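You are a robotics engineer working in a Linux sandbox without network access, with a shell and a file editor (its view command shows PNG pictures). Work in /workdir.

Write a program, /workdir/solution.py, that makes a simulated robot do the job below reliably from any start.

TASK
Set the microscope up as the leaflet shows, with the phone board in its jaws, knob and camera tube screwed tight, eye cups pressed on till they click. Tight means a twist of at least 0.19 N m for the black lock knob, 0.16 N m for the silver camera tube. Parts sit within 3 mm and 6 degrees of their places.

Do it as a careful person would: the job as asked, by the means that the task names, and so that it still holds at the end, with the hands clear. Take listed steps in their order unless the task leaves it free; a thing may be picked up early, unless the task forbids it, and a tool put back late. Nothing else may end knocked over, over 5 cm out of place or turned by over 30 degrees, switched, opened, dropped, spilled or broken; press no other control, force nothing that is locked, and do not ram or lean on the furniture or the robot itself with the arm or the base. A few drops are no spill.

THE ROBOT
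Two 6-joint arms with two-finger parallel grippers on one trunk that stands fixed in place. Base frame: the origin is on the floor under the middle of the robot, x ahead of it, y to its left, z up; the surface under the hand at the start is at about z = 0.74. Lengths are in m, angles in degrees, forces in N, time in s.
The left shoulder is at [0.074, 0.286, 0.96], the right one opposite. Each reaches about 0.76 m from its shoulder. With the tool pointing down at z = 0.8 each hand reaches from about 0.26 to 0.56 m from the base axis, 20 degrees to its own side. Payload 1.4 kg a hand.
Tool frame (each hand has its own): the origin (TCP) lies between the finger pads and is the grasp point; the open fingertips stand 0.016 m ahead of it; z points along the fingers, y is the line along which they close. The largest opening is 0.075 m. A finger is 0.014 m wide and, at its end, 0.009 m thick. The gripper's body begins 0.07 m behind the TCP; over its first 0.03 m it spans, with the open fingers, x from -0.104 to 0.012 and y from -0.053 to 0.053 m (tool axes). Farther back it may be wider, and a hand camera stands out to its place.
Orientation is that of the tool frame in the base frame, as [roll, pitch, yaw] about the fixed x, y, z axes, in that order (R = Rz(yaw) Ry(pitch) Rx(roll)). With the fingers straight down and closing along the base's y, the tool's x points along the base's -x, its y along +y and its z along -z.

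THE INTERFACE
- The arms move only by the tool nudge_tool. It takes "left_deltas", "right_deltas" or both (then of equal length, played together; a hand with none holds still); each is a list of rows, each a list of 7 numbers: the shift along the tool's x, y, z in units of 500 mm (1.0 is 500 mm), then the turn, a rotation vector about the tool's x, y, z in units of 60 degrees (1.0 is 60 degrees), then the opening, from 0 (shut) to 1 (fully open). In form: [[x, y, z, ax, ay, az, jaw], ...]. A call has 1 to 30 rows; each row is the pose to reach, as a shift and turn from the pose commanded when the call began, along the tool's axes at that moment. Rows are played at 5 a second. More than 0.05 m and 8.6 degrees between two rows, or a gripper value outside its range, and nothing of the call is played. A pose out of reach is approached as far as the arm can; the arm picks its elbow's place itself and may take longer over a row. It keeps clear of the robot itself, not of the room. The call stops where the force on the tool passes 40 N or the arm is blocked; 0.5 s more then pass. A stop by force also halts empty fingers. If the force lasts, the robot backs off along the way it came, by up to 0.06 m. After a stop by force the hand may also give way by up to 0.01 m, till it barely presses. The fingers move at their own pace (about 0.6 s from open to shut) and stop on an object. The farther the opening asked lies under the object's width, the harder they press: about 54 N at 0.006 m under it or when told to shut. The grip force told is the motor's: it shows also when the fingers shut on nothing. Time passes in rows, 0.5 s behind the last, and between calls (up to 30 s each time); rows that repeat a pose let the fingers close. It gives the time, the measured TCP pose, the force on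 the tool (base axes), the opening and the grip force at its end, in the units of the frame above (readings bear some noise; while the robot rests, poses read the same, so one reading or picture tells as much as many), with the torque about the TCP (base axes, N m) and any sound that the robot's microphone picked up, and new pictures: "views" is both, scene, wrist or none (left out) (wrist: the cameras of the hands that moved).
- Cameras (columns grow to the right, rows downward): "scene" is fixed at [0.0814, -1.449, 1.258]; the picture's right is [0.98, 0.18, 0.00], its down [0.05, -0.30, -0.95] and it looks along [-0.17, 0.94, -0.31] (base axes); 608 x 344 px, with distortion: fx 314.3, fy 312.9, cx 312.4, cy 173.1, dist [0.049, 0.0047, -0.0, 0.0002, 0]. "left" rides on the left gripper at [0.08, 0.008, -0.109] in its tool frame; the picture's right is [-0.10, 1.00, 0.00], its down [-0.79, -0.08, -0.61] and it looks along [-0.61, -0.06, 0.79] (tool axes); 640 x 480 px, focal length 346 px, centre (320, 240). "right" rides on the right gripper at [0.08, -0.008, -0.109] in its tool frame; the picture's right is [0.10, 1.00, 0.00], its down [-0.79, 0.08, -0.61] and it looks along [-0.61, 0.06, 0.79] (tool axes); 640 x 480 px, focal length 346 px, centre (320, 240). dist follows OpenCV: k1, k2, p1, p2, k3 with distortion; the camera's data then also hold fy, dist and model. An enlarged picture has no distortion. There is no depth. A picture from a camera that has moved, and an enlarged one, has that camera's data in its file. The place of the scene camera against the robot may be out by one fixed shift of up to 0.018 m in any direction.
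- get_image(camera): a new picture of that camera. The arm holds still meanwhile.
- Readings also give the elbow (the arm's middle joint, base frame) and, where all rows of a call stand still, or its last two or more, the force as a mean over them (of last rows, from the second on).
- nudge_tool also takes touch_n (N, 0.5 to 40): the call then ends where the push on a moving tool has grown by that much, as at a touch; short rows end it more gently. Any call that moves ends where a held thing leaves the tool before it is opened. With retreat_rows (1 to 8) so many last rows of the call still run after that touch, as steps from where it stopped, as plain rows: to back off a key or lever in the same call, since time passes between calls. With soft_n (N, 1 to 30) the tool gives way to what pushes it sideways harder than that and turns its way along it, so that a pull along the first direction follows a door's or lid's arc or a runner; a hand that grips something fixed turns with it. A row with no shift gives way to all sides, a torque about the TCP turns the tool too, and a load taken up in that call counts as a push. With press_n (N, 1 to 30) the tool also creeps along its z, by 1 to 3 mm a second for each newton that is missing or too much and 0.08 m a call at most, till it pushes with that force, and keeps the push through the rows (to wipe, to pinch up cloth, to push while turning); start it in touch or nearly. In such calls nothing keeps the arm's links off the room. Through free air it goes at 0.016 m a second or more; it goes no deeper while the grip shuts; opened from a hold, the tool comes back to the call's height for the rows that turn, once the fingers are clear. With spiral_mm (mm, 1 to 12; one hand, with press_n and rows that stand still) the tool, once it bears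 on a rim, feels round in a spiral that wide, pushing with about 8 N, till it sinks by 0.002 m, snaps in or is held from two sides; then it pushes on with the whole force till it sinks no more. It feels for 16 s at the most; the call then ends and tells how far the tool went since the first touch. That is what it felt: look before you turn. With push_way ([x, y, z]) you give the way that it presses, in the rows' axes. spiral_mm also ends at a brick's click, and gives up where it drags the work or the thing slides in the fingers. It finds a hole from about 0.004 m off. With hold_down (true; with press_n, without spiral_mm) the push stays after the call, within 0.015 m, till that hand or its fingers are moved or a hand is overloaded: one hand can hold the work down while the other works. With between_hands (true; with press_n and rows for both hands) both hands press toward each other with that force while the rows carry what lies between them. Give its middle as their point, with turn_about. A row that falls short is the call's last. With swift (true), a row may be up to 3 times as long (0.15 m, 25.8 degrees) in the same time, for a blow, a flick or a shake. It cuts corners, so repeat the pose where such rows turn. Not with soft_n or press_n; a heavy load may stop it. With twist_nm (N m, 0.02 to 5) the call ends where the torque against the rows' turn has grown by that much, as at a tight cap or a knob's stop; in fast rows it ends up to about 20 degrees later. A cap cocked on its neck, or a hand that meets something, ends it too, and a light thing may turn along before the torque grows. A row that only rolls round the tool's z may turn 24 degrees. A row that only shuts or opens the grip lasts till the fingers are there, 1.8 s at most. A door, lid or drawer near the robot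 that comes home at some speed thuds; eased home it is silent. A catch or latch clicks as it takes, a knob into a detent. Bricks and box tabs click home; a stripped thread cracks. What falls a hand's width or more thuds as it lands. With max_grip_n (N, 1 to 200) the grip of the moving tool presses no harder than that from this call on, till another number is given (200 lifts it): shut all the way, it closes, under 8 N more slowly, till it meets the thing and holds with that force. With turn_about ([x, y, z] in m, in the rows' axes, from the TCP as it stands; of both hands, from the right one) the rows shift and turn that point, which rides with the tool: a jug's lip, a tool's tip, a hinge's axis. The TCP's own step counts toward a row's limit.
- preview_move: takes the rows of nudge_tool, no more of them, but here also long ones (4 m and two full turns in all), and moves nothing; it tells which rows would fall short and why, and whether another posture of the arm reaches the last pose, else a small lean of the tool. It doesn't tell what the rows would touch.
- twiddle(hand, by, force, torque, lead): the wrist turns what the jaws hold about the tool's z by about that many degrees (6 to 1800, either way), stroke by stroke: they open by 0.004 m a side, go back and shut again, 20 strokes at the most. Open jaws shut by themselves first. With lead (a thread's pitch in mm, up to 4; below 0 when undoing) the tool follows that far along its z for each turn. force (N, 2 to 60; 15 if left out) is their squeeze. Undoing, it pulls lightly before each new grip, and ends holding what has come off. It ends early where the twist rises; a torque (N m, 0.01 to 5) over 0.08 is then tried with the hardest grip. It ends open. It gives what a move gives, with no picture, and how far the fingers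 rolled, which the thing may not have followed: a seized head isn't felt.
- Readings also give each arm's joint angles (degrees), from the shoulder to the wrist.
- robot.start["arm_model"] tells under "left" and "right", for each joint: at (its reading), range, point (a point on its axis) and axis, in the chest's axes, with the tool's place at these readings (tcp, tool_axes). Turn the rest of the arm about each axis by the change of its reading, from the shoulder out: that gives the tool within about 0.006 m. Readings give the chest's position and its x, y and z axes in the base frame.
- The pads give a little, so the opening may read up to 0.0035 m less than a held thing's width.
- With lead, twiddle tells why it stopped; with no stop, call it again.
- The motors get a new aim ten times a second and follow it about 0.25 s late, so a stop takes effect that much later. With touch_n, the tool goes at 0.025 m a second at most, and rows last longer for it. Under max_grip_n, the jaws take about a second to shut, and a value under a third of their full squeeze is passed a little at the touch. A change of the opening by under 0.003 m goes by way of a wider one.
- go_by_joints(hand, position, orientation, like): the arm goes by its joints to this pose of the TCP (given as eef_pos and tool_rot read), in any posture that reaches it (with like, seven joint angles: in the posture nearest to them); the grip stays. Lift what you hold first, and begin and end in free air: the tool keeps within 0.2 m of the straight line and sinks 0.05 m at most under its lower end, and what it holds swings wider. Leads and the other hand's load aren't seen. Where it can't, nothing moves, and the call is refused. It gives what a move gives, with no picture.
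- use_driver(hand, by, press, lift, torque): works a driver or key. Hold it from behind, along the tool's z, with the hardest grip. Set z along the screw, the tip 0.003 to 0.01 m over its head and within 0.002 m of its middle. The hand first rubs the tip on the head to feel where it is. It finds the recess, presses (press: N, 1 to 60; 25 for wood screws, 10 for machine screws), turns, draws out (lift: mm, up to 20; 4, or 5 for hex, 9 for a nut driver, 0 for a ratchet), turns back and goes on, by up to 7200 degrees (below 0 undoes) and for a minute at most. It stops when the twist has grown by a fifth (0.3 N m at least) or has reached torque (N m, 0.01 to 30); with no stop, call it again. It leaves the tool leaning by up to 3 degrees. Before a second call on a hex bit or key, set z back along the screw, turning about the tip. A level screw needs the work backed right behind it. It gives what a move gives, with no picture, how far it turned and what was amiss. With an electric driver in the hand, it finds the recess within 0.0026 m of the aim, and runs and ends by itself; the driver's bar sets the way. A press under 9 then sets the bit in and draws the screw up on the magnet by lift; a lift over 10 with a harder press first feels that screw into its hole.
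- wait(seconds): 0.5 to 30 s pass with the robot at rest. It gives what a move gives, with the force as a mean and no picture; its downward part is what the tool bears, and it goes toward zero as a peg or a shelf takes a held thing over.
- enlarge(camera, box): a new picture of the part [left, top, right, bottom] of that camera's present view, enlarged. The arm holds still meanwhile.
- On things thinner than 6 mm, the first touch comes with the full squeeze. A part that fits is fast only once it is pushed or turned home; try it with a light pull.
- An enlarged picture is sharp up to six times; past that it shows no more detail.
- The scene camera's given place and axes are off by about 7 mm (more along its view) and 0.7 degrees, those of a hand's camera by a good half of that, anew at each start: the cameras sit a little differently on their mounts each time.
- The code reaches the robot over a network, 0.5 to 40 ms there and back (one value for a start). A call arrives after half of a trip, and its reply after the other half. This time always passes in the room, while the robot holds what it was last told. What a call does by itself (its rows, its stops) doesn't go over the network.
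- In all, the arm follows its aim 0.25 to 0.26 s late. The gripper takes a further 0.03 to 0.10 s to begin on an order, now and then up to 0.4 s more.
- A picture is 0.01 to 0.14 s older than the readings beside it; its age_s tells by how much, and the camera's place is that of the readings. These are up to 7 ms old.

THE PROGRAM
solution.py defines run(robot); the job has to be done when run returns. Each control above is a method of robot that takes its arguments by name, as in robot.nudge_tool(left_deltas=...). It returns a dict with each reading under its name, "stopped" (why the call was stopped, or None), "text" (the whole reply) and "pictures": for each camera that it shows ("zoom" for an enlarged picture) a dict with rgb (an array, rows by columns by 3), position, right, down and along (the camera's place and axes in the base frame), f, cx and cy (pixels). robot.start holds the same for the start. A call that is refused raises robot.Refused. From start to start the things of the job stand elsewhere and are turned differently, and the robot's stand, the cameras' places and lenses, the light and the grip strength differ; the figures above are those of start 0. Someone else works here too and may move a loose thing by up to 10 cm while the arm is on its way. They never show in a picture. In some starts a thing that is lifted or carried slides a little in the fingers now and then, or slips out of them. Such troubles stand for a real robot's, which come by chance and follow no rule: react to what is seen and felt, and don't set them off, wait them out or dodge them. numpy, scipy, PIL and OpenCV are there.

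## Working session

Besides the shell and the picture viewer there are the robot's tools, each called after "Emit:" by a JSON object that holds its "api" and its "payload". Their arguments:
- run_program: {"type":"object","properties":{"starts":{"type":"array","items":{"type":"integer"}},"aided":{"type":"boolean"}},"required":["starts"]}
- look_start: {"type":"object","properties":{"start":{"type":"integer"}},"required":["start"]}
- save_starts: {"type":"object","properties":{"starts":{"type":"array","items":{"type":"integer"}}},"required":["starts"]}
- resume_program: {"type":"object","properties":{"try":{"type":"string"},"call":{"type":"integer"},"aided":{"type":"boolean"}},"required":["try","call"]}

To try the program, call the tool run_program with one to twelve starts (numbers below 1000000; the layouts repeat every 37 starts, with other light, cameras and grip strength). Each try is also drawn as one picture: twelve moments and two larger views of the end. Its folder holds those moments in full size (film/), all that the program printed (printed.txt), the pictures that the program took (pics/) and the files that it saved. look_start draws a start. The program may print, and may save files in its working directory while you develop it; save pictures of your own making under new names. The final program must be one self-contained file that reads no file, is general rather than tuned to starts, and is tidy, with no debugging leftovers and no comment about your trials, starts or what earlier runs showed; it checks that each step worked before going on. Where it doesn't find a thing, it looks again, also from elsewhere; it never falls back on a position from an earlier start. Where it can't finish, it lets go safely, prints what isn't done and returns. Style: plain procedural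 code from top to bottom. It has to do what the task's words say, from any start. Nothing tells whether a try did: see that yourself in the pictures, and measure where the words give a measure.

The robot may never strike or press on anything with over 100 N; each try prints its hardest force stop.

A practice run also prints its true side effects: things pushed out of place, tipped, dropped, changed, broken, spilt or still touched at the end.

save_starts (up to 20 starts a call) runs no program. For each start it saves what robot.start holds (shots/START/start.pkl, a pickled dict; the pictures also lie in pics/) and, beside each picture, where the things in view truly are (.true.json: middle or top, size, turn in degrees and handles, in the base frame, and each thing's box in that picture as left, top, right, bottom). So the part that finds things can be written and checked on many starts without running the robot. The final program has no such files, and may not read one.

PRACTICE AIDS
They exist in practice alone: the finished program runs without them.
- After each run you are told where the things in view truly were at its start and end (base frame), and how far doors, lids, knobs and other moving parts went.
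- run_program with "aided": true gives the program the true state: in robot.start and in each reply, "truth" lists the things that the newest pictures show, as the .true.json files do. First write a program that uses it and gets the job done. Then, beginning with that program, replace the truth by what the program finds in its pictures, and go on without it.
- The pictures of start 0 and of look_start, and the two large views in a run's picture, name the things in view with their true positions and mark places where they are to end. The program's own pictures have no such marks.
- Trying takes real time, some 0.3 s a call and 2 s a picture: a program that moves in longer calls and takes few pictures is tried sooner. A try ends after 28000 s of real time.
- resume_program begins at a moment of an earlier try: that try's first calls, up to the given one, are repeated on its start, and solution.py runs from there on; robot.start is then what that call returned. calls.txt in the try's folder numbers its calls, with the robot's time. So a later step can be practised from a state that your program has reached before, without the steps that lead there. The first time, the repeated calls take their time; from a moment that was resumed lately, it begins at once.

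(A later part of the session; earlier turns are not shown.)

```bash
cd /workdir && cat src/50_world.py src/60_search.py
```

```text
# ----------------------------------------------------------------------------------------------
# The world as believed: one Kalman filter over the arms' errors and the poses of all things
# ----------------------------------------------------------------------------------------------

# An arm's share of the filter: joint offsets, the joints' give under weight, errors of the present posture,
# the camera's seat on its mount and the arm's seat on the trunk. Each thing has six slots, in its own axes.
OFFSET, GIVE, DRIFT, MOUNT, SEAT = (slice(k, k + 6) for k in range(0, 30, 6))
ARM_SLOTS = 30
DRIFT_SD = np.radians([0.15, 0.12, 0.12, 0.16, 0.22, 0.25])
LAG = np.array([0.33, 0.42, 0.3, 1.0, 0.8, 0.7])  # degrees by which friction makes each unloaded joint trail its aim
ARM_MEAN = np.radians(np.r_[np.zeros(6), 0, 0.05, 0.06, 0.7, 1.1, 1.0, np.zeros(12), 0, 0, 0, 0, -1, 0])
ARM_SD = np.r_[np.radians([2.2] * 6), np.radians([1e-3, 0.06, 0.06, 0.25, 0.3, 0.3]), DRIFT_SD,
               0.0023, 0.0023, 0.005, np.radians([0.3] * 3), 0.006, 0.005, 0.005, np.radians([0.3, 0.5, 1e-3])]


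def spread_of(across, up, tilt, spin):
    """A covariance from standard deviations in mm and degrees, about a vertical axis."""
    return np.diag(np.r_[np.array([across, across, up]) * MM, np.radians([tilt, tilt, spin])] ** 2)


def upright_spread(shape, at, *sizes):
    """Such a covariance about a thing's middle, in the thing's own axes."""
    to_own = adjoint(inverse(at) @ pose(None, apply(at, shape["middle"])))
    return to_own @ spread_of(*sizes) @ to_own.T


def tool_read(reading, hand):
    return pose(Rotation.from_euler("xyz", reading[hand + "_tool_rot"], degrees=True).as_matrix(), reading[hand + "_eef_pos"])


def camera_read(picture):
    u, _, v = np.linalg.svd(np.array([picture["right"], picture["down"], picture["along"]]).T)
    return pose(u @ v, picture["position"])


def new_world(robot):
    kinds = [*KINDS, *PAIRS]
    things = [{"slot": 2 * ARM_SLOTS + 6 * k, "kind": kind, "shape": shape_of(kind), "at": np.eye(4), "on": None,
               "lost": True, "fitted": False, "sunk": 0.0} for k, kind in enumerate(kinds)]
    world = {"robot": robot, "things": things, "floor": TABLE, "clicked": False,
             "spread": np.diag(np.r_[ARM_SD, ARM_SD, np.zeros(6 * len(kinds))] ** 2)}
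    for k, hand in enumerate(HANDS):
        tool = tool_read(robot.start, hand)
        q = joints_for(hand, tool)
        world[hand] = {"slot": k * ARM_SLOTS, "errors": ARM_MEAN.copy(), "read": q, "aim": q, "jaw": 1.0,
                       "width": robot.start[hand + "_width"], "load": NO_LOAD, "droop": np.zeros(6), "adrift": True, "failures": [], "lag": LAG.copy(),
                       "mount": inverse(tool) @ camera_read(robot.start["pictures"][hand])}
    return world


def slots(owner, part=slice(0, 6)):
    return slice(owner["slot"] + part.start, owner["slot"] + part.stop)


def joint_errors(world, hand, q):
    """By how many degrees the joints truly stand beyond their readings."""
    arm = world[hand]
    errors = arm["errors"]
    return np.degrees(errors[OFFSET] + errors[DRIFT] + errors[GIVE] * weight_torques(hand, q, arm["load"]))


def true_joints(world, hand):
    return world[hand]["read"] + joint_errors(world, hand, world[hand]["read"])


def seat_of(world, hand):
    """The small motion that takes the arm from where it is built to where it truly is."""
    return shoulder_of(hand) @ from_twist(world[hand]["errors"][SEAT]) @ inverse(shoulder_of(hand))


def tool_of(world, hand):
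    return seat_of(world, hand) @ forward(hand, true_joints(world, hand))


def mount_of(world, hand):
    return world[hand]["mount"] @ from_twist(world[hand]["errors"][MOUNT])


def camera_of(world, hand):
    return tool_of(world, hand) @ mount_of(world, hand)


def place_of(world, thing):
    """The pose in the base frame of a tool, or of a thing, whose own pose is kept relative to what it is on."""
    if thing in HANDS:
        return tool_of(world, thing)
    return place_of(world, thing["on"]) @ thing["at"] if thing["on"] else thing["at"]


def motion_of(world, thing):
    """How a tool or a thing moves, in its own axes, with the filter's values."""
    motion = np.zeros((6, len(world["spread"])))
    if thing in HANDS:
        arm, back = world[thing], inverse(tool_of(world, thing))
        joints = adjoint(back @ seat_of(world, thing)) @ joint_motions(thing, true_joints(world, thing))[0]
        motion[:, slots(arm, SEAT)] = adjoint(back @ shoulder_of(thing))
        motion[:, slots(arm, OFFSET)] = motion[:, slots(arm, DRIFT)] = joints
        motion[:, slots(arm, GIVE)] = joints * weight_torques(thing, arm["read"], arm["load"])
        return motion
    if thing["on"]:
        motion = adjoint(inverse(thing["at"])) @ motion_of(world, thing["on"])
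    motion[:, slots(thing)] = np.eye(6)
    return motion


def camera_motion(world, hand):
    motion = adjoint(inverse(mount_of(world, hand))) @ motion_of(world, hand)
    motion[:, slots(world[hand], MOUNT)] = np.eye(6)
    return motion


def present(world, *kinds):
    """The things whose places are known, of all kinds or of these."""
    return [thing for thing in world["things"] if thing["kind"] in (kinds or KINDS) and not any(t["lost"] for t in stack_under(thing))]


def stack_under(thing):
    """A thing, what it is on, and so on down."""
    return [thing] + (stack_under(thing["on"]) if thing["on"] and thing["on"] not in HANDS else [])


def middle_of(world, thing):
    return apply(place_of(world, thing), thing["shape"]["middle"])


def put_thing(world, thing, at, spread, on=None):
    """Forgets what was known of a thing's pose and begins anew."""
    thing.update(at=at, on=on, lost=False)
    world["spread"][slots(thing)] = world["spread"][:, slots(thing)] = 0
    world["spread"][slots(thing), slots(thing)] = spread


def hand_over(world, thing, on):
    """From now on a thing rides on this hand or thing, or on none, from where it is believed to be."""
    place, motion = place_of(world, thing), motion_of(world, thing)
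    thing.update(on=on, at=inverse(place_of(world, on)) @ place if on else place)
    if on:
        motion -= adjoint(inverse(thing["at"])) @ motion_of(world, on)
    world["spread"][slots(thing)] = motion @ world["spread"]
    world["spread"][:, slots(thing)] = world["spread"] @ motion.T


def suppose(world, thing, at, spread):
    """Takes in that a thing must be near this pose, as far as the spread, in the pose's axes, says."""
    motion = np.zeros((6, len(world["spread"])))
    motion[:, slots(thing)] = np.eye(6)
    before = world["spread"][slots(thing), slots(thing)]
    learn(world, motion, np.linalg.inv(spread), before @ np.linalg.solve(before + spread, to_twist(inverse(thing["at"]) @ at)))


def loosen(world, thing, *sizes):
    """Admits that a thing may have moved by so much."""
    spread = upright_spread(thing["shape"], place_of(world, thing), *sizes)
    world["spread"][slots(thing), slots(thing)] += spread


def note_joints(world, hand, q):
    """Takes over a new reading; the errors of the old posture fade with the distance gone."""
    arm = world[hand]
    gone = np.abs(q - arm["read"])
    kept = np.exp(-gone.max() / 90) * (1 - 0.25 * np.minimum(gone, 1))
    drift = slots(arm, DRIFT)
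    arm["read"] = q
    arm["errors"][DRIFT] *= kept
    world["spread"][drift] *= kept[:, None]
    world["spread"][:, drift] *= kept
    world["spread"][drift, drift] += np.diag((1 - kept ** 2) * DRIFT_SD ** 2)


def learn(world, motion, information, moved):
    """The filter's step for a measured small motion, which already allows for what was known before."""
    spread = world["spread"]
    link = spread @ motion.T
    before = motion @ link
    change = link @ np.linalg.solve(before + np.eye(6) * 1e-12, moved)
    spread -= link @ np.linalg.solve(np.eye(6) + information @ before, information) @ link.T
    world["spread"] = (spread + spread.T) / 2
    for hand in HANDS:
        world[hand]["errors"] += change[slots(world[hand], slice(0, ARM_SLOTS))]
    for thing in world["things"]:
        thing["at"] = thing["at"] @ from_twist(change[slots(thing)])


def scene_of(world, view, things):
    """These things and then the hand that took the picture, in the axes of its camera."""
    back, tool = inverse(view["camera"]), inverse(mount_of(world, view["hand"]))
    return [(thing["shape"], back @ place_of(world, thing)) for thing in things] + \
        [(fingers_at(round(view["width"] / MM * 10)), tool), (palm_shape(), tool)]


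def in_sight(view, shape, at):
    """The radius in pixels at which a thing shows, or 0."""
    middle = apply(at, shape["middle"])
    size = view["f"] * shape["radius"] / max(middle[2], 0.02)
    return size * (middle[2] > 0.02 and in_frame(view, project(view, middle), -size))


def study(world, view, first=(), others=True):
    """Fits the things in a picture one by one and learns from each; gives the fits by the things' slots."""
    hand, fits = view["hand"], {}
    view["camera"] = camera_of(world, hand)
    things = [t for t in present(world) if in_sight(view, t["shape"], inverse(view["camera"]) @ place_of(world, t))]
    distance = [norm(middle_of(world, t) - view["camera"][:3, 3]) for t in things]
    wanted = [k for k, t in enumerate(things) if t in first]
    rest = [k for k in np.argsort(distance) if others and k not in wanted and distance[k] < 0.5 and
            things[k]["kind"] in LANDMARKS and things[k]["on"] not in HANDS]
    for k in sorted(wanted + rest[:5], key=lambda k: -things[k]["shape"]["radius"]):
        thing, scene = things[k], scene_of(world, view, things)
        motion = motion_of(world, thing) - adjoint(inverse(scene[k][1])) @ camera_motion(world, hand)
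        fit = fits[thing["slot"]] = match(view, scene, k, motion @ world["spread"] @ motion.T + np.eye(6) * 1e-12)
        if believable(fit) and (k in wanted or fit["surprise"] < 3.5):
            learn(world, motion, fit["information"], fit["moved"])
            view["camera"] = camera_of(world, hand)
    return fits


def believable(fit):
    return fit is not None and fit["fit"] > 0.45 and fit["surprise"] < 6 and fit["length"] > 50


def study_fingers(world, view):
    """The fingers in a picture tell where its camera sits on the hand."""
    hand = view["hand"]
    view["camera"] = camera_of(world, hand)
    scene = scene_of(world, view, [])
    motion = np.zeros((6, len(world["spread"])))
    motion[:, slots(world[hand], MOUNT)] = -adjoint(inverse(scene[0][1]))
    fit = match(view, scene, 0, motion @ world["spread"] @ motion.T, 400)
    if believable(fit):
        learn(world, motion, fit["information"], fit["moved"])
    return fit


# ----------------------------------------------------------------------------------------------
# Finding things: poses on a grid are rated by colours and edges, and the best ones are fitted
# ----------------------------------------------------------------------------------------------

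def add_maps(view):
    """At half size: how much each pixel looks like each paint, and how near it is to an edge of each direction."""
    rgb = cv2.pyrDown(view["rgb"]).astype(np.float32)
    least = np.minimum.reduce(cv2.split(rgb))
    low, high = np.percentile(least, (80, 96))
    rgb = rgb * np.float32(PALETTE[PAINT["table"]] / np.median(rgb[(least >= low) & (least <= high)], 0)) + 8
    mean = rgb @ np.full(3, 1 / 3, np.float32)
    tints, paints = rgb / mean[..., None] - 1, []
    for name, colour in zip(COLOURS, np.float32(PALETTE + 8)):
        tint, light = colour / colour.mean() - 1, np.log(mean / colour.mean())
        depth = np.clip(tints @ tint / (tint @ tint + 1e-6), 0.6, 1.7)
        off_tint = norm(tints - depth[..., None] * tint) / ((0.16 if name == "black" else 0.08) + 0.16 * norm(tint))
        darkest = {"black": -3, "silver": -1.1, "blue": -1, "white": -0.3, "table": -0.25, "foam": -0.3}.get(name, -0.7)
        paints.append(np.exp(-off_tint ** 2 / 2 - (light - np.clip(light, darkest, 0.5)) ** 2 / 0.06))
    right, down = (cv2.Sobel(view["tones"], -1, *order, scale=1 / 8) for order in ((1, 0), (0, 1)))
    xx, yy, xy = (np.einsum("...i,...i", *pair) for pair in ((right, right), (down, down), (right, down)))
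    level, slant = (xx - yy) / (xx + yy + 5), 2 * xy / (xx + yy + 5)
    edges = [np.uint8(np.maximum(cv2.addWeighted(level, np.cos(a), slant, np.sin(a), 0), 0) * 255) for a in np.arange(8) * np.pi / 4]
    view["paints"] = np.uint8(np.array(paints) * 255)
    view["edges"] = {size: np.array([cv2.blur(cv2.dilate(e, np.ones((size, size), np.uint8)), (3, 3))[::2, ::2] for e in edges])
                     for size in (5, 11)}


def add_known(world, view, things):
    """At half size: how far off the known things and the hand are, and where they account for the colour seen."""
    if "paints" not in view:
        add_maps(view)
    pixels = np.stack(np.meshgrid(*(np.arange(3.0, n, 8) for n in view["size"])), -1)
    depth, paint, _, owner = (v.reshape(*pixels.shape[:2], -1).repeat(4, 0).repeat(4, 1)[..., 0]
                              for v in cast(scene_of(world, view, things), rays_of(view, pixels).reshape(-1, 3)))
    view["depth"] = np.pad(np.float32(np.minimum(depth, 9))[1:-1, 1:-1], 1)
    view["known"] = np.isin(owner, [k for k, t in enumerate(things) if t["kind"] in ("leaflet", "carton")]) | (owner >= len(things))
    for p in np.unique(paint[owner >= 0]):
        view["known"] |= (cv2.dilate(np.uint8((paint == p) & (owner >= 0)), None, iterations=3) > 0) & (view["paints"][p] > 100)


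def half_pixels(view, x, y, z):
    """Where points in the camera's axes fall in the half-size maps, as one number each."""
    (cx, cy), (width, height) = view["centre"].tolist(), (view["size"] // 2).tolist()
    scale = view["f"] / 2 / np.maximum(z, 0.01)
    return np.int32(np.clip(y * scale + (cy + 1) / 2, 0, height - 1)) * width + np.int32(np.clip(x * scale + (cx + 1) / 2, 0, width - 1))


@functools.cache
def template(kind, round_about, down):
    """Edge points with their directions, and points on faces with their paints, as seen from one side."""
    shape = shape_of(kind)
    view = {"f": 500.0, "centre": np.array([319.5, 319.5]), "size": np.array([640, 640])}
    at = shift(z=max(0.35, 3 * shape["radius"])) @ turn("y", 180 - 15 * down) @ turn("z", -20 * round_about) @ \
        shift(*-shape["middle"])
    line, rng = outline(view, [(shape, at)], 0, 120), np.random.default_rng(0)
    weights = np.cumsum(sureness(line["change"]) + 0.3 * line["border"])
    picked = np.searchsorted(weights, (np.arange(48) * 0.618034 % 1) * weights[-1])
    ends = shape["points"][shape["edges"][line["edges"][picked]]]
    rays = rays_of(view, np.stack(np.meshgrid(*np.linspace(line["pixels"].min(0), line["pixels"].max(0), 50).T), -1))
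    depth, paint = cast([(shape, at)], rays.reshape(-1, 3))[:2]
    grid = paint.reshape(50, 50).astype(np.uint8)
    inner = (cv2.erode(grid, None) == cv2.dilate(grid, None)).ravel()
    weights = np.isfinite(depth) * (inner + 0.01)
    weights /= np.maximum(np.bincount(paint, weights)[paint], 2) ** 0.75
    spots = rng.choice(len(paint), 24, p=weights / weights.sum())
    faces = apply(inverse(at), rays.reshape(-1, 3)[spots] * depth[spots, None])
    return np.float32(faces.T), paint[spots], np.float32(line["points"][picked].T), np.float32(unit(ends[:, 1] - ends[:, 0]).T)


def rate(view, kind, poses, fine):
    """For many poses of a thing: the shares of its edges and of its colours that are there, and the share in sight."""
    local = np.float32(inverse(view["camera"]) @ poses)
    spin, place, n = local[:, :3, :3], local[:, :3, 3:], 48 if fine else 16
    way = -np.einsum("ni,nij->nj", apply(local, shape_of(kind)["middle"]), spin)
    sides = np.round(np.degrees(np.arctan2(way[:, 1], way[:, 0])) / 20) % 18 * 13 + np.round(np.degrees(np.arccos(unit(way)[:, 2])) / 15)
    sides, which = np.unique(sides.astype(int), return_inverse=True)
    faces, paints, points, tangents = (np.array(v) for v in zip(*(template(kind, *divmod(int(s), 13)) for s in sides)))
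    x, y, z = np.moveaxis(spin @ faces[which, :, :n // 2] + place, 1, 0)
    spots = half_pixels(view, x, y, z)
    seen = np.float32(view["depth"].take(spots) > z - 0.015)
    colours = np.einsum("ij,ij->i", view["paints"].take(paints[which, :n // 2] * view["depth"].size + spots), seen)
    shown = seen @ np.ones(n // 2, np.float32)
    colours, edges = colours / 255 / (shown + 0.2), np.zeros(len(poses))
    some = np.flatnonzero(colours > 0.45)
    x, y, z = np.moveaxis(spin[some] @ points[which[some], :, :n] + place[some], 1, 0)
    dx, dy, dz = np.moveaxis(spin[some] @ tangents[which[some], :, :n], 1, 0)
    spots = half_pixels(view, x, y, z)
    seen = np.float32(view["depth"].take(spots) > z - 0.015)
    normal = np.int32(np.arctan2(dx * z - x * dz, y * dz - dy * z) * (8 / np.pi) + 8.5) % 8
    met = view["edges"][5 if fine else 11].take(normal * view["depth"].size + spots)
    edges[some] = np.einsum("ij,ij->i", met, seen) / 255 / (seen @ np.ones(n, np.float32) + 1)
    return edges, colours, shown / (n // 2)


def view_worth(views, places, radius):
    """How good each picture is for a thing of this radius at each of these places."""
    worth = []
    for view in views:
        local = apply(inverse(view["camera"]), places)
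        x, y, z = local.T[:, None] + 0.7 * radius * np.array([[0, 1, -1, 0, 0], [0, 0, 0, 1, -1], [0] * 5])[..., None]
        seen = view["depth"].take(half_pixels(view, x, y, z)) > np.maximum(z - radius - 0.03, 0.01)
        worth.append(seen.mean(0) ** 3 / np.maximum(norm(local), 0.2 + radius) ** 2)
    return np.array(worth)


def rate_all(views, kind, poses, fine, count):
    """The ratings of many poses, each from the pictures that show its place best."""
    shape = shape_of(kind)
    places, which = np.unique(np.round(apply(poses, shape["middle"]) / 0.02).astype(int) @ [1, 1000, 1000000],
                              return_index=True, return_inverse=True)[1:]
    worth = view_worth(views, apply(poses[places], shape["middle"]), shape["radius"])
    worth *= worth >= np.sort(worth, 0)[-min(count, len(views))]
    total, weight = np.zeros(len(poses)), np.zeros(len(poses))
    for view, good in zip(views, worth):
        chosen = np.flatnonzero(good[which] > 0.3)
        for some in np.array_split(chosen, len(chosen) // 5000 + 1) if len(chosen) else ():
            edges, colours, seen = rate(view, kind, poses[some], fine)
            total[some] += edges * colours * seen ** 2
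            weight[some] += seen ** 2
    return total / (weight + 0.1)


def floor_at(world, places):
    """The height of the table, or of the tray or the base on it, under these places."""
    floor = np.full(len(places), TABLE)
    for thing in present(world, "tray", "base"):
        _, _, half, _, high = thing["shape"]["solids"][0]
        floor[(np.abs(apply(inverse(thing["at"]), places)[:, :2]) < half).all(1)] = TABLE + high
    return floor


def likely_places(views, kind, region, step):
    """The places on a grid near which some picture shows the thing's main colour beside an edge."""
    shape = shape_of(kind)
    places = np.stack(np.meshgrid(*(np.arange(low, high, step) for low, high in region), [TABLE + 0.015]), -1).reshape(-1, 3)
    main = np.bincount(shape["paints"][shape["skin_faces"]]).argmax()
    worth = view_worth(views, places, 0.01)
    worth *= worth >= np.sort(worth, 0)[-min(2, len(views))]
    likely = np.zeros(len(places), bool)
    size = np.ones((min(int(shape["radius"] * 700), 90) + 3,) * 2, np.uint8)
    for view, good in zip(views, worth > 0):
        if good.any():
            near = np.minimum(cv2.dilate(view["paints"][main] * ~view["known"], None), view["edges"][5].max(0))
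            spots = half_pixels(view, *apply(inverse(view["camera"]), places[good]).T)
            likely[good] |= cv2.dilate(cv2.blur(near, (3, 3)), size).take(spots) > 130
    return places[likely]


def distinct(kind, poses, scores, count, apart):
    """The best poses that differ from each other by so many metres at some corner."""
    shape = shape_of(kind)
    marks = shape["middle"] + np.vstack([np.zeros(3), np.eye(3) * shape["radius"] * 0.6])
    order = np.argsort(-scores)[:4000]
    alike = likenesses(kind)
    marks = marks[[0, 3]] if len(alike) > 2 else marks
    spots, kept = apply(poses[order], marks), []
    while len(order) and len(kept) < count:
        kept.append(order[0])
        others = (norm(spots[:, None] - apply(poses[order[0]] @ alike[:2], marks)).max(2) > apart).all(1)
        order, spots = order[others], spots[others]
    return poses[kept], scores[kept]


def candidates(world, views, kind, region, rests, count, spread=3):
    """The poses in a region at which a thing of this kind most seems to lie."""
    shape = shape_of(kind)
    step = 0.004 + 0.07 * shape["radius"]
    places = likely_places(views, kind, region, step)
    places[:, 2] = floor_at(world, places) if shape["radius"] < 0.1 else TABLE
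    found, ratings = [np.zeros((0, 4, 4))], [np.zeros(0)]
    for rest in rests if len(places) else ():
        alike = KINDS[kind][1] if abs(rest[2, 2]) > 0.999 else 1
        gap = min(np.degrees(1.6 * step / shape["radius"]), 24)
        spins = turn("z", np.arange(0, 360 / alike, gap if alike <= 2 else 360))
        poses = (shift(*places.T)[:, None] @ (spins @ rest)).reshape(-1, 4, 4)
        poses = distinct(kind, poses, rate_all(views, kind, poses, False, min(spread, 2)), 40, 2 * step)[0]
        nudges = np.stack(np.meshgrid(*[np.linspace(-0.9, 0.9, 5)] * 2, np.linspace(-0.8, 0.8, 5 if alike <= 2 else 1)), -1).reshape(-1, 3)
        pivots = pose(None, apply(poses, shape["middle"]))[:, None]
        poses = (pivots @ shift(*nudges.T[:2] * step) @ turn("z", nudges[:, 2] * gap) @ inverse(pivots) @ poses[:, None]).reshape(-1, 4, 4)
        found.append(poses)
    for tray in present(world, "tray"):
        found += [tray["at"] @ mm(*at, foot) @ turn("z", np.arange(4) * 90.0) for kinds, at, _, foot in TRAY_HOLES if kind in kinds]
    poses = np.concatenate(found)
    if not len(poses):
        return []
    poses, ratings = distinct(kind, poses, rate_all(views, kind, poses, True, spread), 3 * count, 0.25 * shape["radius"] + 0.003)
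    free = [k for k, at in enumerate(poses) if unclaimed(world, kind, at)][:count]
    return [poses[k] for k in free if ratings[k] > max(0.15, 0.6 * ratings[free[0]])]


def judge(world, views, kind, at, others, sizes=(3, 2, 3, 6), count=3):
    """Fits a supposed thing to its best pictures; gives a score of up to 1 and the fitted pose."""
    shape = shape_of(kind)
    worth = view_worth(views, apply(at, shape["middle"])[None], shape["radius"])[:, 0]
    total, weight, best = 0.0, 0.12, (0.0, at)
    for k in np.argsort(-worth)[:count]:
        view = views[k]
        back = inverse(view["camera"])
        fit = worth[k] > 0.3 and match(view, [(shape, back @ at)] + scene_of(world, view, others), 0,
                                       upright_spread(shape, at, *sizes), 80)
        if fit:
            fitted = view["camera"] @ fit["at"]
            _, colours, seen = rate(view, kind, fitted[None], True)
            score = fit["fit"] * colours[0] * np.exp(-max(fit["surprise"] - 2.5, 0) / 4)
            total, weight = total + score * seen[0] ** 2, weight + seen[0] ** 2
            best = max(best, (score * seen[0], fitted), key=lambda pair: pair[0])
    return total / weight, best[1]


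def solid_distance(shape, points):
    """How far points, given in a thing's axes, lie outside its plain solids."""
    least = np.full(points.shape[:-1], np.inf)
    for at, form, half, low, high in shape["solids"]:
        p = apply(inverse(at), points)
        out = np.abs(p[..., :2]) - half if form == "square" else norm(p[..., :2])[..., None] - half[0]
        out = np.concatenate([out, np.abs(p[..., 2:] - (low + high) / 2) - (high - low) / 2], -1)
        least = np.minimum(least, norm(np.maximum(out, 0)) + np.minimum(out.max(-1), 0))
    return least


def overlap(world, shape, at, thing):
    """The share of either of two things' surfaces that lies in the other."""
    between = inverse(place_of(world, thing)) @ at
    if norm(apply(between, shape["middle"]) - thing["shape"]["middle"]) > shape["radius"] + thing["shape"]["radius"]:
        return 0.0
    return max((solid_distance(thing["shape"], apply(between, shape["skin"])) < 0.001).mean(),
               (solid_distance(shape, apply(inverse(between), thing["shape"]["skin"])) < 0.001).mean())


def unclaimed(world, kind, at):
    """Whether no known thing is where this one would be; the tray and the base may hold a part of it."""
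    return all(overlap(world, shape_of(kind), at, thing) < (0.45 if thing["kind"] in ("tray", "base", "stand") else 0.12)
               for thing in present(world))


def settle(world, thing, guess, fitted, across):
    """Enters a found thing; one that was found upright is taken to stand level at the height of its support."""
    shape = thing["shape"]
    if guess[2, 2] > 0.999 and fitted[2, 2] > 0.99:
        middle = np.r_[apply(fitted, shape["middle"])[:2], apply(guess, shape["middle"])[2]]
        at, sizes = pose(None, middle) @ turn("z", heading(fitted)) @ shift(*-shape["middle"]), (across, 0.4, 0.3, 5)
    elif angle_between(guess[2, :3], fitted[2, :3]) < 6:
        at, sizes = shift(z=apply(guess, shape["middle"])[2] - apply(fitted, shape["middle"])[2]) @ fitted, (across, 0.8, 2.5, 5)
    else:
        at, sizes = fitted, (across, 2.5, 5, 5)
    put_thing(world, thing, at, upright_spread(shape, at, *sizes))
    lowest = apply(at, shape["points"])[:, 2].min()
    thing["sunk"] = max(floor_at(world, at[None, :3, 3])[0] - lowest, 0.0) * (thing["kind"] not in ("tray", "base"))
    if thing["kind"] == "board" and abs(lowest - TABLE - STAND_HEIGHT * MM) < 0.002:
        stand = next(t for t in world["things"] if t["kind"] == "stand")
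        put_thing(world, stand, at @ mm(z=-STAND_HEIGHT), spread_of(0.1, 0.1, 0.1, 0.1))


def search(world, views, kinds, region, any_way=False, rough=False):
    """Looks for the missing things of these kinds in the pictures, the surest first; gives those that it found."""
    found = []
    for _ in range(3):
        missing = {t["kind"]: t for t in world["things"] if t["lost"] and t["kind"] in kinds}
        if not missing or not views:
            break
        known, guesses, before = present(world), [], len(found)
        for view in views:
            add_known(world, view, known)
        for kind in missing:
            rests = rest_poses(kind) if any_way or kind in TOP_HEAVY else [shift(*-shape_of(kind)["middle"][:2])]
            rests = rests + [mm(z=STAND_HEIGHT)] * (kind == "board")
            for guess in candidates(world, views, kind, region, rests, 4 + 4 * (len(rests) > 2), 1 if rough else 3):
                score, fitted = judge(world, views, kind, guess, known, *(((12, 12, 4, 6), 1) if rough else ((3, 2, 3, 6), 3)))
                guesses.append((score * (1 if guess[2, 2] > 0.999 or kind in TOP_HEAVY else 0.85), kind, guess, fitted))
        for score, kind, guess, fitted in sorted(guesses, key=lambda g: -g[0]):
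            thing = next((t for t in world["things"] if t["lost"] and t["kind"] == kind), None)
            if thing and score > (0.15 if kind in BYSTANDERS else 0.3) and unclaimed(world, kind, fitted):
                settle(world, thing, guess, guess if rough else fitted, 25 if rough else 4)
                found.append(thing)
        if len(found) == before:
            break
    return found


def review(world, views, things):
    """Learns from earlier pictures where these things are, and then places those pictures' cameras anew."""
    now = {hand: world[hand]["read"] for hand in HANDS}
    for view in views:
        note_joints(world, view["hand"], view["q"])
        study(world, view, things, others=False)
    for view in views:
        note_joints(world, view["hand"], view["q"])
        view["camera"] = camera_of(world, view["hand"])
    for hand in HANDS:
        note_joints(world, hand, now[hand])
```

```bash
cd /workdir && cat src/70_plan.py
```

```text
# ----------------------------------------------------------------------------------------------
# Planning: room for the arm, ways through the air, grasps, and stops on the way to change the grip
# ----------------------------------------------------------------------------------------------

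OPENING = 0.075
PARK = np.array([-62.0, -38.0, 135.0, 22.0, 90.0, 0.0])
TRUNK = [block(125, 440, 0, 840, "black"), drum(45, 840, 1700, "black", mm(-30))] + \
    [drum(60, 840, 1020, "black", mm(60, y)) for y in (300, -300)]
# Balls (link, x, y, z, radius) that enclose the arm, the gripper's body and the camera.
ARM_BALLS = [(1, 0, 0, z, 55) for z in (130, 200, 264)] + [(2, x, 0, 60, 50) for x in (60, 120, 180, 245)] + \
    [(4, 0, 0, z, 42) for z in (0, 35)] + [(6, -44, 0, z, 40) for z in (-130, -105)] + \
    [(6, x, y, -82, 24) for x in (-84, -58, -32, -7) for y in (-38, -13, 13, 38)] + \
    [(6, x, y, -66, 6) for x in (-101, 9) for y in (-54, 54)] + [(6, 80, 0, -114, 28), (6, 50, 0, -122, 20), (6, 20, 0, -125, 20)]
# The room that a finger takes up: at each z of the tool, how far back along x it reaches and how thick it is.
FINGER_STEPS = ((16.3, -7, 7), (10, -7, 8), (4.6, -36, 9), (-4, -36, 9), (-13.3, -51, 15), (-23, -51, 16), (-33.7, -74, 21), (-48, -88, 22), (-60, -88, 22))
# Where the fingers may close on a thing: a pose between them whose y is the line of closing, the width and a price.
ACROSS = turn("z", 90)
GRIPS = {
    "plate": [(mm(z=8), 56, 0)],
    "jaw": [(mm(-3, 0, 19), 46, 0), (mm(z=15.5) @ ACROSS, 20, 0.2), (mm(-3, 0, 23) @ ACROSS, 14, 0.6)],
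    "board": [(mm(-2, 0, 1.5), 36, 0)],
    "lamp": [(mm(z=z) @ line, 18, 0) for z in (38, 29) for line in (mm(), ACROSS)] + [(LAMP_HEAD @ mm(z=-7), 16, 0.8)],
    "column": [(mm(z=z) @ line, width, price) for z, price in ((122, 0), (85, 0.2)) for line, width in ((mm(), 24), (ACROSS, 30))],
    "sleeve": [(mm(z=36), 40, 0), (mm(z=36) @ ACROSS, 46, 0)],
    "arm": [(mm(z=38), 40.2, 0), (mm(0, -38, 10) @ ACROSS, 30, 0.3)],
    "knob": [(mm(z=13), 36.6, 0)],
    "body": [(mm(0, y, z) @ ACROSS, 56, 0.025 * y) for y, z in ((0, 72), (10, 72), (22, 72), (29, 76))],
    "tube": [(mm(z=21), 33.8, 0)],
    "camera": [(mm(z=41), 42, 0)],
    "eyepiece": [(mm(z=38), 30, 0)],
    "cup": [(mm(z=11), 34, 0)],
}
BACK_OFF = 0.045
NEVER = 1e3


def reading_for(world, hand, tools):
    """The joint readings at which the tool truly has these poses."""
    q = joints_for(hand, inverse(seat_of(world, hand)) @ tools)
    return q - joint_errors(world, hand, np.median(q.reshape(-1, 6), 0))


def frames_at(world, hand, q):
    """The true frames of the links and the tool at these joint readings."""
    return seat_of(world, hand) @ np.array(link_frames(hand, q + joint_errors(world, hand, np.median(q.reshape(-1, 6), 0))))


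def held_by(world, hand):
    return next((thing for thing in world["things"] if thing["on"] == hand), None)


def loose_width(width):
    return np.minimum(width + 0.016, OPENING)


@functools.cache
def finger_points():
    """Points on the skin of the shut fingers, and to which side each goes as they open."""
    points = np.array([(x, y, z) for z, back, thick in FINGER_STEPS for y in (0.6, thick)
                       for x in np.linspace(back, 6.5, int((6.5 - back) / 15) + 2)]) * MM
    return np.vstack([points, points * [1, -1, 1]]), np.repeat([[0, 0.5, 0], [0, -0.5, 0]], len(points), 0)


def hand_balls(widths):
    """Centres in the tool's frame and radii of all that moves with the tool, at each of these openings."""
    points, sides = finger_points()
    balls = np.array([b[1:] for b in ARM_BALLS if b[0] == 6]) * MM
    centres = np.vstack([points, balls[:, :3]]) + np.reshape(widths, (-1, 1, 1)) * np.vstack([sides, 0 * balls[:, :3]])
    return centres, np.r_[np.clip(-0.06 * points[:, 2], 0, 0.003), balls[:, 3] + 0.003]


def arm_balls(world, hand, q, widths, carried=None):
    """Centres in the base frame and radii for the whole arm, with points of a carried thing, in many postures."""
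    frames = frames_at(world, hand, q)
    centres, radii = hand_balls(widths)
    links = [b for b in ARM_BALLS if b[0] < 6]
    parts = [apply(frames[b[0]], np.array([b[1:4]]) * MM) for b in links] + [apply(frames[6], centres)]
    radii = np.r_[[b[4] * MM + 0.005 for b in links], radii]
    if carried is not None:
        parts.append(apply(frames[6], carried))
        radii = np.r_[radii, np.zeros(len(carried))]
    return np.concatenate(parts, 1), radii


def room_at(world, hand, q, widths, without=None, carried=None, far=0.04, other_at=PARK):
    """How far the arm keeps from everything in each of many postures, up to far."""
    centres, radii = arm_balls(world, hand, q, widths, carried)
    room = np.minimum(centres[..., 2] - world["floor"] - radii, far)
    as_read = centres[:, 7:] + (forward(hand, q) - frames_at(world, hand, q)[6])[:, None, :3, 3]
    trunk = solid_distance({"solids": [piece["solid"] for piece in TRUNK]}, as_read) - np.maximum(radii[7:] + 0.012, 0.037)
    room[:, 7:] = np.minimum(room[:, 7:], np.where(trunk > 0, 3 * trunk, trunk))
    others, sizes = arm_balls(world, HANDS[hand == "left"], other_at[None], OPENING)
    for centre, size in zip(others[0, sizes > 0.03], sizes[sizes > 0.03]):
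        room = np.minimum(room, norm(centres - centre) - radii - size - 0.05)
    for thing in present(world):
        if thing is not without and thing["on"] not in HANDS:
            at, shape = place_of(world, thing), thing["shape"]
            near = np.nonzero(norm(centres - apply(at, shape["middle"])) - radii < shape["radius"] + far)
            if len(near[0]):
                room[near] = np.minimum(room[near], solid_distance(shape, apply(inverse(at), centres[near])) - radii[near[1]])
    return room.min(1)


def carried_points(world, hand):
    thing = held_by(world, hand)
    return thing and apply(thing["at"], thing["shape"]["skin"][:150])


def rows_between(hand, a, b, step=0.03, angle=6.5):
    """Postures on the straight line in joint space from one posture to another, a row's length apart."""
    tools = forward(hand, np.linspace(a, b, 13))
    steps = inverse(tools[:-1]) @ tools[1:]
    count = 12 * max(norm(steps[:, :3, 3]).max() / step, angle_of(steps).max() / angle)
    return np.linspace(a, b, int(count) + 2)[1:]


def find_route(world, hand, goal):
    """Rows from the present posture to the goal by way of two raised postures, with as much room as can be had."""
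    start, width, carried = world[hand]["read"], world[hand]["width"], carried_points(world, hand)
    lifts = np.array([(0, -up, fold, up - fold, 0, 0) for up, fold in
                      ((0, 0), (5, 0), (12, 0), (25, 0), (40, 15), (65, 30), (0, -15), (-10, -40))])
    outs, ins = (np.clip(q + lifts, np.minimum(JOINT_LOW, q), np.maximum(JOINT_HIGH, q)) for q in (start, goal))
    room_for = functools.partial(room_at, world, hand, widths=width, carried=carried, other_at=world[HANDS[hand == "left"]]["read"])
    ends = room_for(np.array([start, goal]))
    tips = forward(hand, np.array([start, goal]))[:, :3, 3]

    def leg(a, b):
        if np.abs(a - b).max() < 0.01:
            return 0.0
        q = rows_between(hand, a, b, 0.012, 4)
        gone = norm(forward(hand, q)[:, None, :3, 3] - tips)
        room = room_for(q)
        wanted = np.minimum((ends - 0.002 + 0.25 * gone).min(1), 0.035)
        return len(q) + 4e3 * max((wanted - room).max(), 0) + NEVER * (room < np.minimum(wanted, 0.008) - 0.003).any()

    firsts, lasts = [leg(start, q) for q in outs], [leg(q, goal) for q in ins]
    best = (NEVER, None)
    for least, i, j in sorted((firsts[i] + lasts[j], i, j) for i in range(len(lifts)) for j in range(len(lifts))):
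        if least + len(rows_between(hand, outs[i], ins[j], 0.012, 4)) < best[0]:
            best = min(best, (least + leg(outs[i], ins[j]), [start, outs[i], ins[j], goal]), key=lambda pair: pair[0])
    if best[1] is None:
        return None
    return np.vstack([goal[None][:0]] + [rows_between(hand, a, b) for a, b in zip(best[1], best[1][1:]) if np.abs(a - b).max() > 0.01])


@functools.cache
def grasps_of(kind):
    """Tool poses in a thing's frame at which the hand can hold it, with their widths and prices."""
    tools, widths, prices = [], [], []
    for grip, width, price in GRIPS[kind]:
        for flip in (0, 180)[:1 + (KINDS[kind][1] == 1)]:
            for short, extra in ((0, 0), (5, 0.15), (9, 0.4), (11.5, 0.7), (13.5, 1.2)):
                tools.append(grip @ turn("z", flip) @ turn("y", np.arange(0, 360, 7.5)) @ mm(z=-short))
                widths += [width * MM] * 48
                prices += [price + extra] * 48
    tools, widths, prices = np.concatenate(tools), np.array(widths), np.array(prices)
    rooms = []
    for back, opening in ((0, widths), (0, loose_width(widths)), (0.015, loose_width(widths)), (0.03, loose_width(widths))):
        centres, radii = hand_balls(opening)
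        radii[:len(finger_points()[0])] = 0
        rooms.append((solid_distance(shape_of(kind), apply(tools @ shift(z=-back), centres)) - radii).min(1))
    room = np.min(rooms[1:], 0)
    free = (rooms[0] > 0) & (room > 0.0035)
    return tools[free], widths[free], (prices + np.maximum(1.4 - 200 * room, 0))[free]


def station(at, host=None, travel=0.0, way=UP):
    """A place where a thing can be left: its pose there, what it goes into, how deep, and the way out."""
    return {"at": at, "host": host, "travel": travel, "way": way}


def posture_price(world, hand, tools, mass):
    """A price for tool poses by how near they bring the arm to its limits and how far they lean under this load."""
    q = reading_for(world, hand, tools)
    slack = slack_of(q)
    price = 3 / np.maximum(slack, 0.5) + 0.6 * (1 + tools[..., 2, 2]) + 0.012 * np.maximum(55 - q[..., 2], 0)
    strain = mass * norm(tools[..., :2, 2])
    price += 10 * strain ** 2 + NEVER * (strain > 0.46)
    for failed in world[hand]["failures"]:
        price += 2.5 * np.exp(-(norm(q - failed) / 20) ** 2)
    return np.where(slack > 2, price, NEVER)


def station_prices(world, thing, hand, stop, grasps, widths, thorough):
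    """For each grasp, the price of having the thing at this station, and the tool's pose that is best for it."""
    tools = stop["at"] @ likenesses(thing["kind"]) @ grasps[:, None]
    prices = np.full(tools.shape[:2], NEVER)
    some = np.nonzero(tools[..., 2, 2] < 0.2)
    if len(some[0]):
        prices[some] = posture_price(world, hand, tools[some], KINDS[thing["kind"]][2])
    some = np.nonzero(prices < NEVER)
    if thorough and len(some[0]):
        out = stop["way"] * (stop["travel"] + 0.02)
        twist = stop["at"] @ turn("z", -stop.get("twist", 0)) @ inverse(stop["at"])
        wide = widths + 0.008 if stop["host"] else loose_width(widths)
        moves = [(lambda t: t, wide, 0.0015), (lambda t: t, widths - 0.0015, 0.0012), (lambda t: pose(None, out) @ t, wide, 0.005),
                 (lambda t: t @ shift(z=-BACK_OFF), wide, 0.005)]
        for move, openings, least in moves + [(lambda t: twist @ t, wide, 0.003)] * bool(stop.get("twist")):
            if len(some[0]):
                q = reading_for(world, hand, move(tools[some]))
                room = room_at(world, hand, q, openings[some[0]], thing, far=0.012)
                prices[some] += np.where((room > least) & (slack_of(q) > 1), 0.002 / np.maximum(room, 0.001), NEVER)
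                some = np.nonzero(prices < NEVER)
    return prices.min(1), tools[np.arange(len(tools)), prices.argmin(1)]


def free_spots(world, thing):
    """The roomiest places on the table in front of each shoulder and between them."""
    spots = np.stack(np.meshgrid(np.arange(0.26, 0.5, 0.015), np.arange(-0.5, 0.46, 0.015), [TABLE + 0.003]), -1).reshape(-1, 3)
    room = np.full(len(spots), 0.07)
    for other in present(world):
        if other is not thing and other["on"] not in HANDS:
            room = np.minimum(room, solid_distance(other["shape"], apply(inverse(place_of(world, other)), spots)) - thing["shape"]["radius"])
    chosen = []
    for wish in ((0.36, -0.32), (0.34, -0.1), (0.34, 0.0), (0.34, 0.12), (0.36, 0.32)):
        best = (room - 0.15 * norm(spots[:, :2] - wish)).argmax()
        if room[best] > 0.006 and all(norm(spots[best] - spot) > 0.04 for spot in chosen):
            chosen.append(spots[best])
    return np.array(chosen).reshape(-1, 3) * [1, 1, 0] + [0, 0, TABLE]


def resting_stations(world, thing):
    """Where a thing can be set down to take it anew: on free table, or in a free hole of the tray."""
    kind, stops = thing["kind"], []
    for spot in free_spots(world, thing):
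        for rest in rest_poses(kind, 14) if kind in TOP_HEAVY else rest_poses(kind)[:1]:
            stops += [station(pose(None, spot) @ turn("z", spin) @ rest) for spin in np.arange(0, 360 / KINDS[kind][1], 30)]
    for tray in present(world, "tray"):
        for kinds, at, _, foot in TRAY_HOLES:
            seat = tray["at"] @ mm(*at, foot)
            if kind in kinds and kind in TOP_HEAVY and \
                    all(t in (thing, tray) or overlap(world, thing["shape"], seat, t) == 0 for t in present(world)):
                stops += [station(seat @ turn("z", spin), tray, (21 - foot) * MM) for spin in (0, 90, 180, 270)]
    return stops


def cheapest_way(prices, grip_prices, tolls, goals, first):
    """The legs (station, hand, grasp) of the cheapest way from station 0, or from a first hand and grasp, to a goal."""
    to_go, tables = np.where(goals, 0, NEVER), []
    for _ in range(4):
        tables.append(prices + (to_go + tolls)[:, None, None])
        onward = prices + grip_prices + tables[-1].min(0)
        to_go = np.minimum(to_go, onward.reshape(len(prices), -1).min(1))
    stop, legs = 0, []
    hand, grasp = first or np.unravel_index(onward[0].argmin(), onward[0].shape)
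    price = tables[-1][:, hand, grasp].min() if first else onward[0].min()
    legs += [] if first else [(0, hand, grasp)]
    while price < NEVER:
        stop = tables.pop()[:, hand, grasp].argmin()
        legs.append((stop, hand, grasp))
        if goals[stop]:
            break
        onward = prices[stop] + grip_prices + tables[-1].min(0)
        hand, grasp = np.unravel_index(onward.argmin(), onward.shape)
        legs.append((stop, hand, grasp))
    return price, legs


def next_move(world, thing, goals):
    """What to do next to bring a thing to one of the goals: hand, station, tool pose and width, or None."""
    grasps, widths, grip_prices = grasps_of(thing["kind"])
    first = None
    if thing["on"] in HANDS:
        first = HANDS.index(thing["on"]), len(grasps)
        grasps, widths = np.vstack([grasps, inverse(thing["at"])[None]]), np.r_[widths, thing["width"]]
        grip_prices = np.r_[grip_prices, NEVER]
    start = station(place_of(world, thing), travel=thing["sunk"])
    stops, prices, tools, best = [], [], [], (NEVER, [])
    for more in (lambda: [start] + goals, lambda: resting_stations(world, thing)):
        for stop in more():
            stops.append(stop)
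            rough = [station_prices(world, thing, hand, stop, grasps, widths, False) for hand in HANDS]
            prices.append(np.array([r[0] for r in rough]) + NEVER * (stop is start and first is not None))
            tools.append([None, None])
        ends = np.array([any(stop is goal for goal in goals) for stop in stops])
        tolls = np.where(ends, 0, [2.5 + (stop["host"] is not None) for stop in stops])
        tolls[0] = NEVER
        for _ in range(60):
            price, legs = cheapest_way(np.array(prices), grip_prices, tolls, ends, first)
            unsure = {(s, h) for s, h, _ in legs if tools[s][h] is None}
            if not unsure:
                best = min(best, (price, legs), key=lambda pair: pair[0])
                break
            for s, h in unsure:
                prices[s][h], tools[s][h] = station_prices(world, thing, HANDS[h], stops[s], grasps, widths, True)
        if best[0] < 5.5:
            break
    if best[0] >= NEVER:
        return None
    s, h, g = best[1][0]
    return {"hand": HANDS[h], "station": stops[s], "tool": tools[s][h][g], "width": widths[g], "price": best[0], "legs": best[1]}


def bearing(hand, place):
    way = place - shoulder_of(hand)[:3, 3]
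    return np.degrees(np.arctan2(way[1], way[0]))


def viewpoints(world, hand, target, distance, azimuth=None, tilt=20.0, roll=0.0):
    """Postures that show a point above the fingers in the hand's picture, the nearest to the wish first."""
    mount = mount_of(world, hand)
    azimuth = bearing(hand, target) if azimuth is None else azimuth
    far, around, lean, spin = (v.ravel() for v in np.meshgrid([1, 0.88, 0.76, 1.15], np.arange(-60, 61, 20.0),
                                                              np.arange(-10, 66, 5.0), [-40, -20, 0, 20, 40]))
    cameras = pose(None, target) @ turn("z", azimuth + around) @ \
        turn("y", 180 - lean) @ turn("z", 90 + roll + spin) @ shift(z=-distance * far) @ turn("x", -20)
    q = reading_for(world, hand, cameras @ inverse(mount))
    price = 8 * np.abs(1 - far) + np.abs(around) / 40 + np.abs(lean - tilt) / 20 + np.abs(spin) / 40
    order = [k for k in np.argsort(price) if slack_of(q[k]) > 3][:120]
    if not order:
        return []
    return q[order][room_at(world, hand, q[order], world[hand]["width"], carried=carried_points(world, hand)) > 0.03]
```

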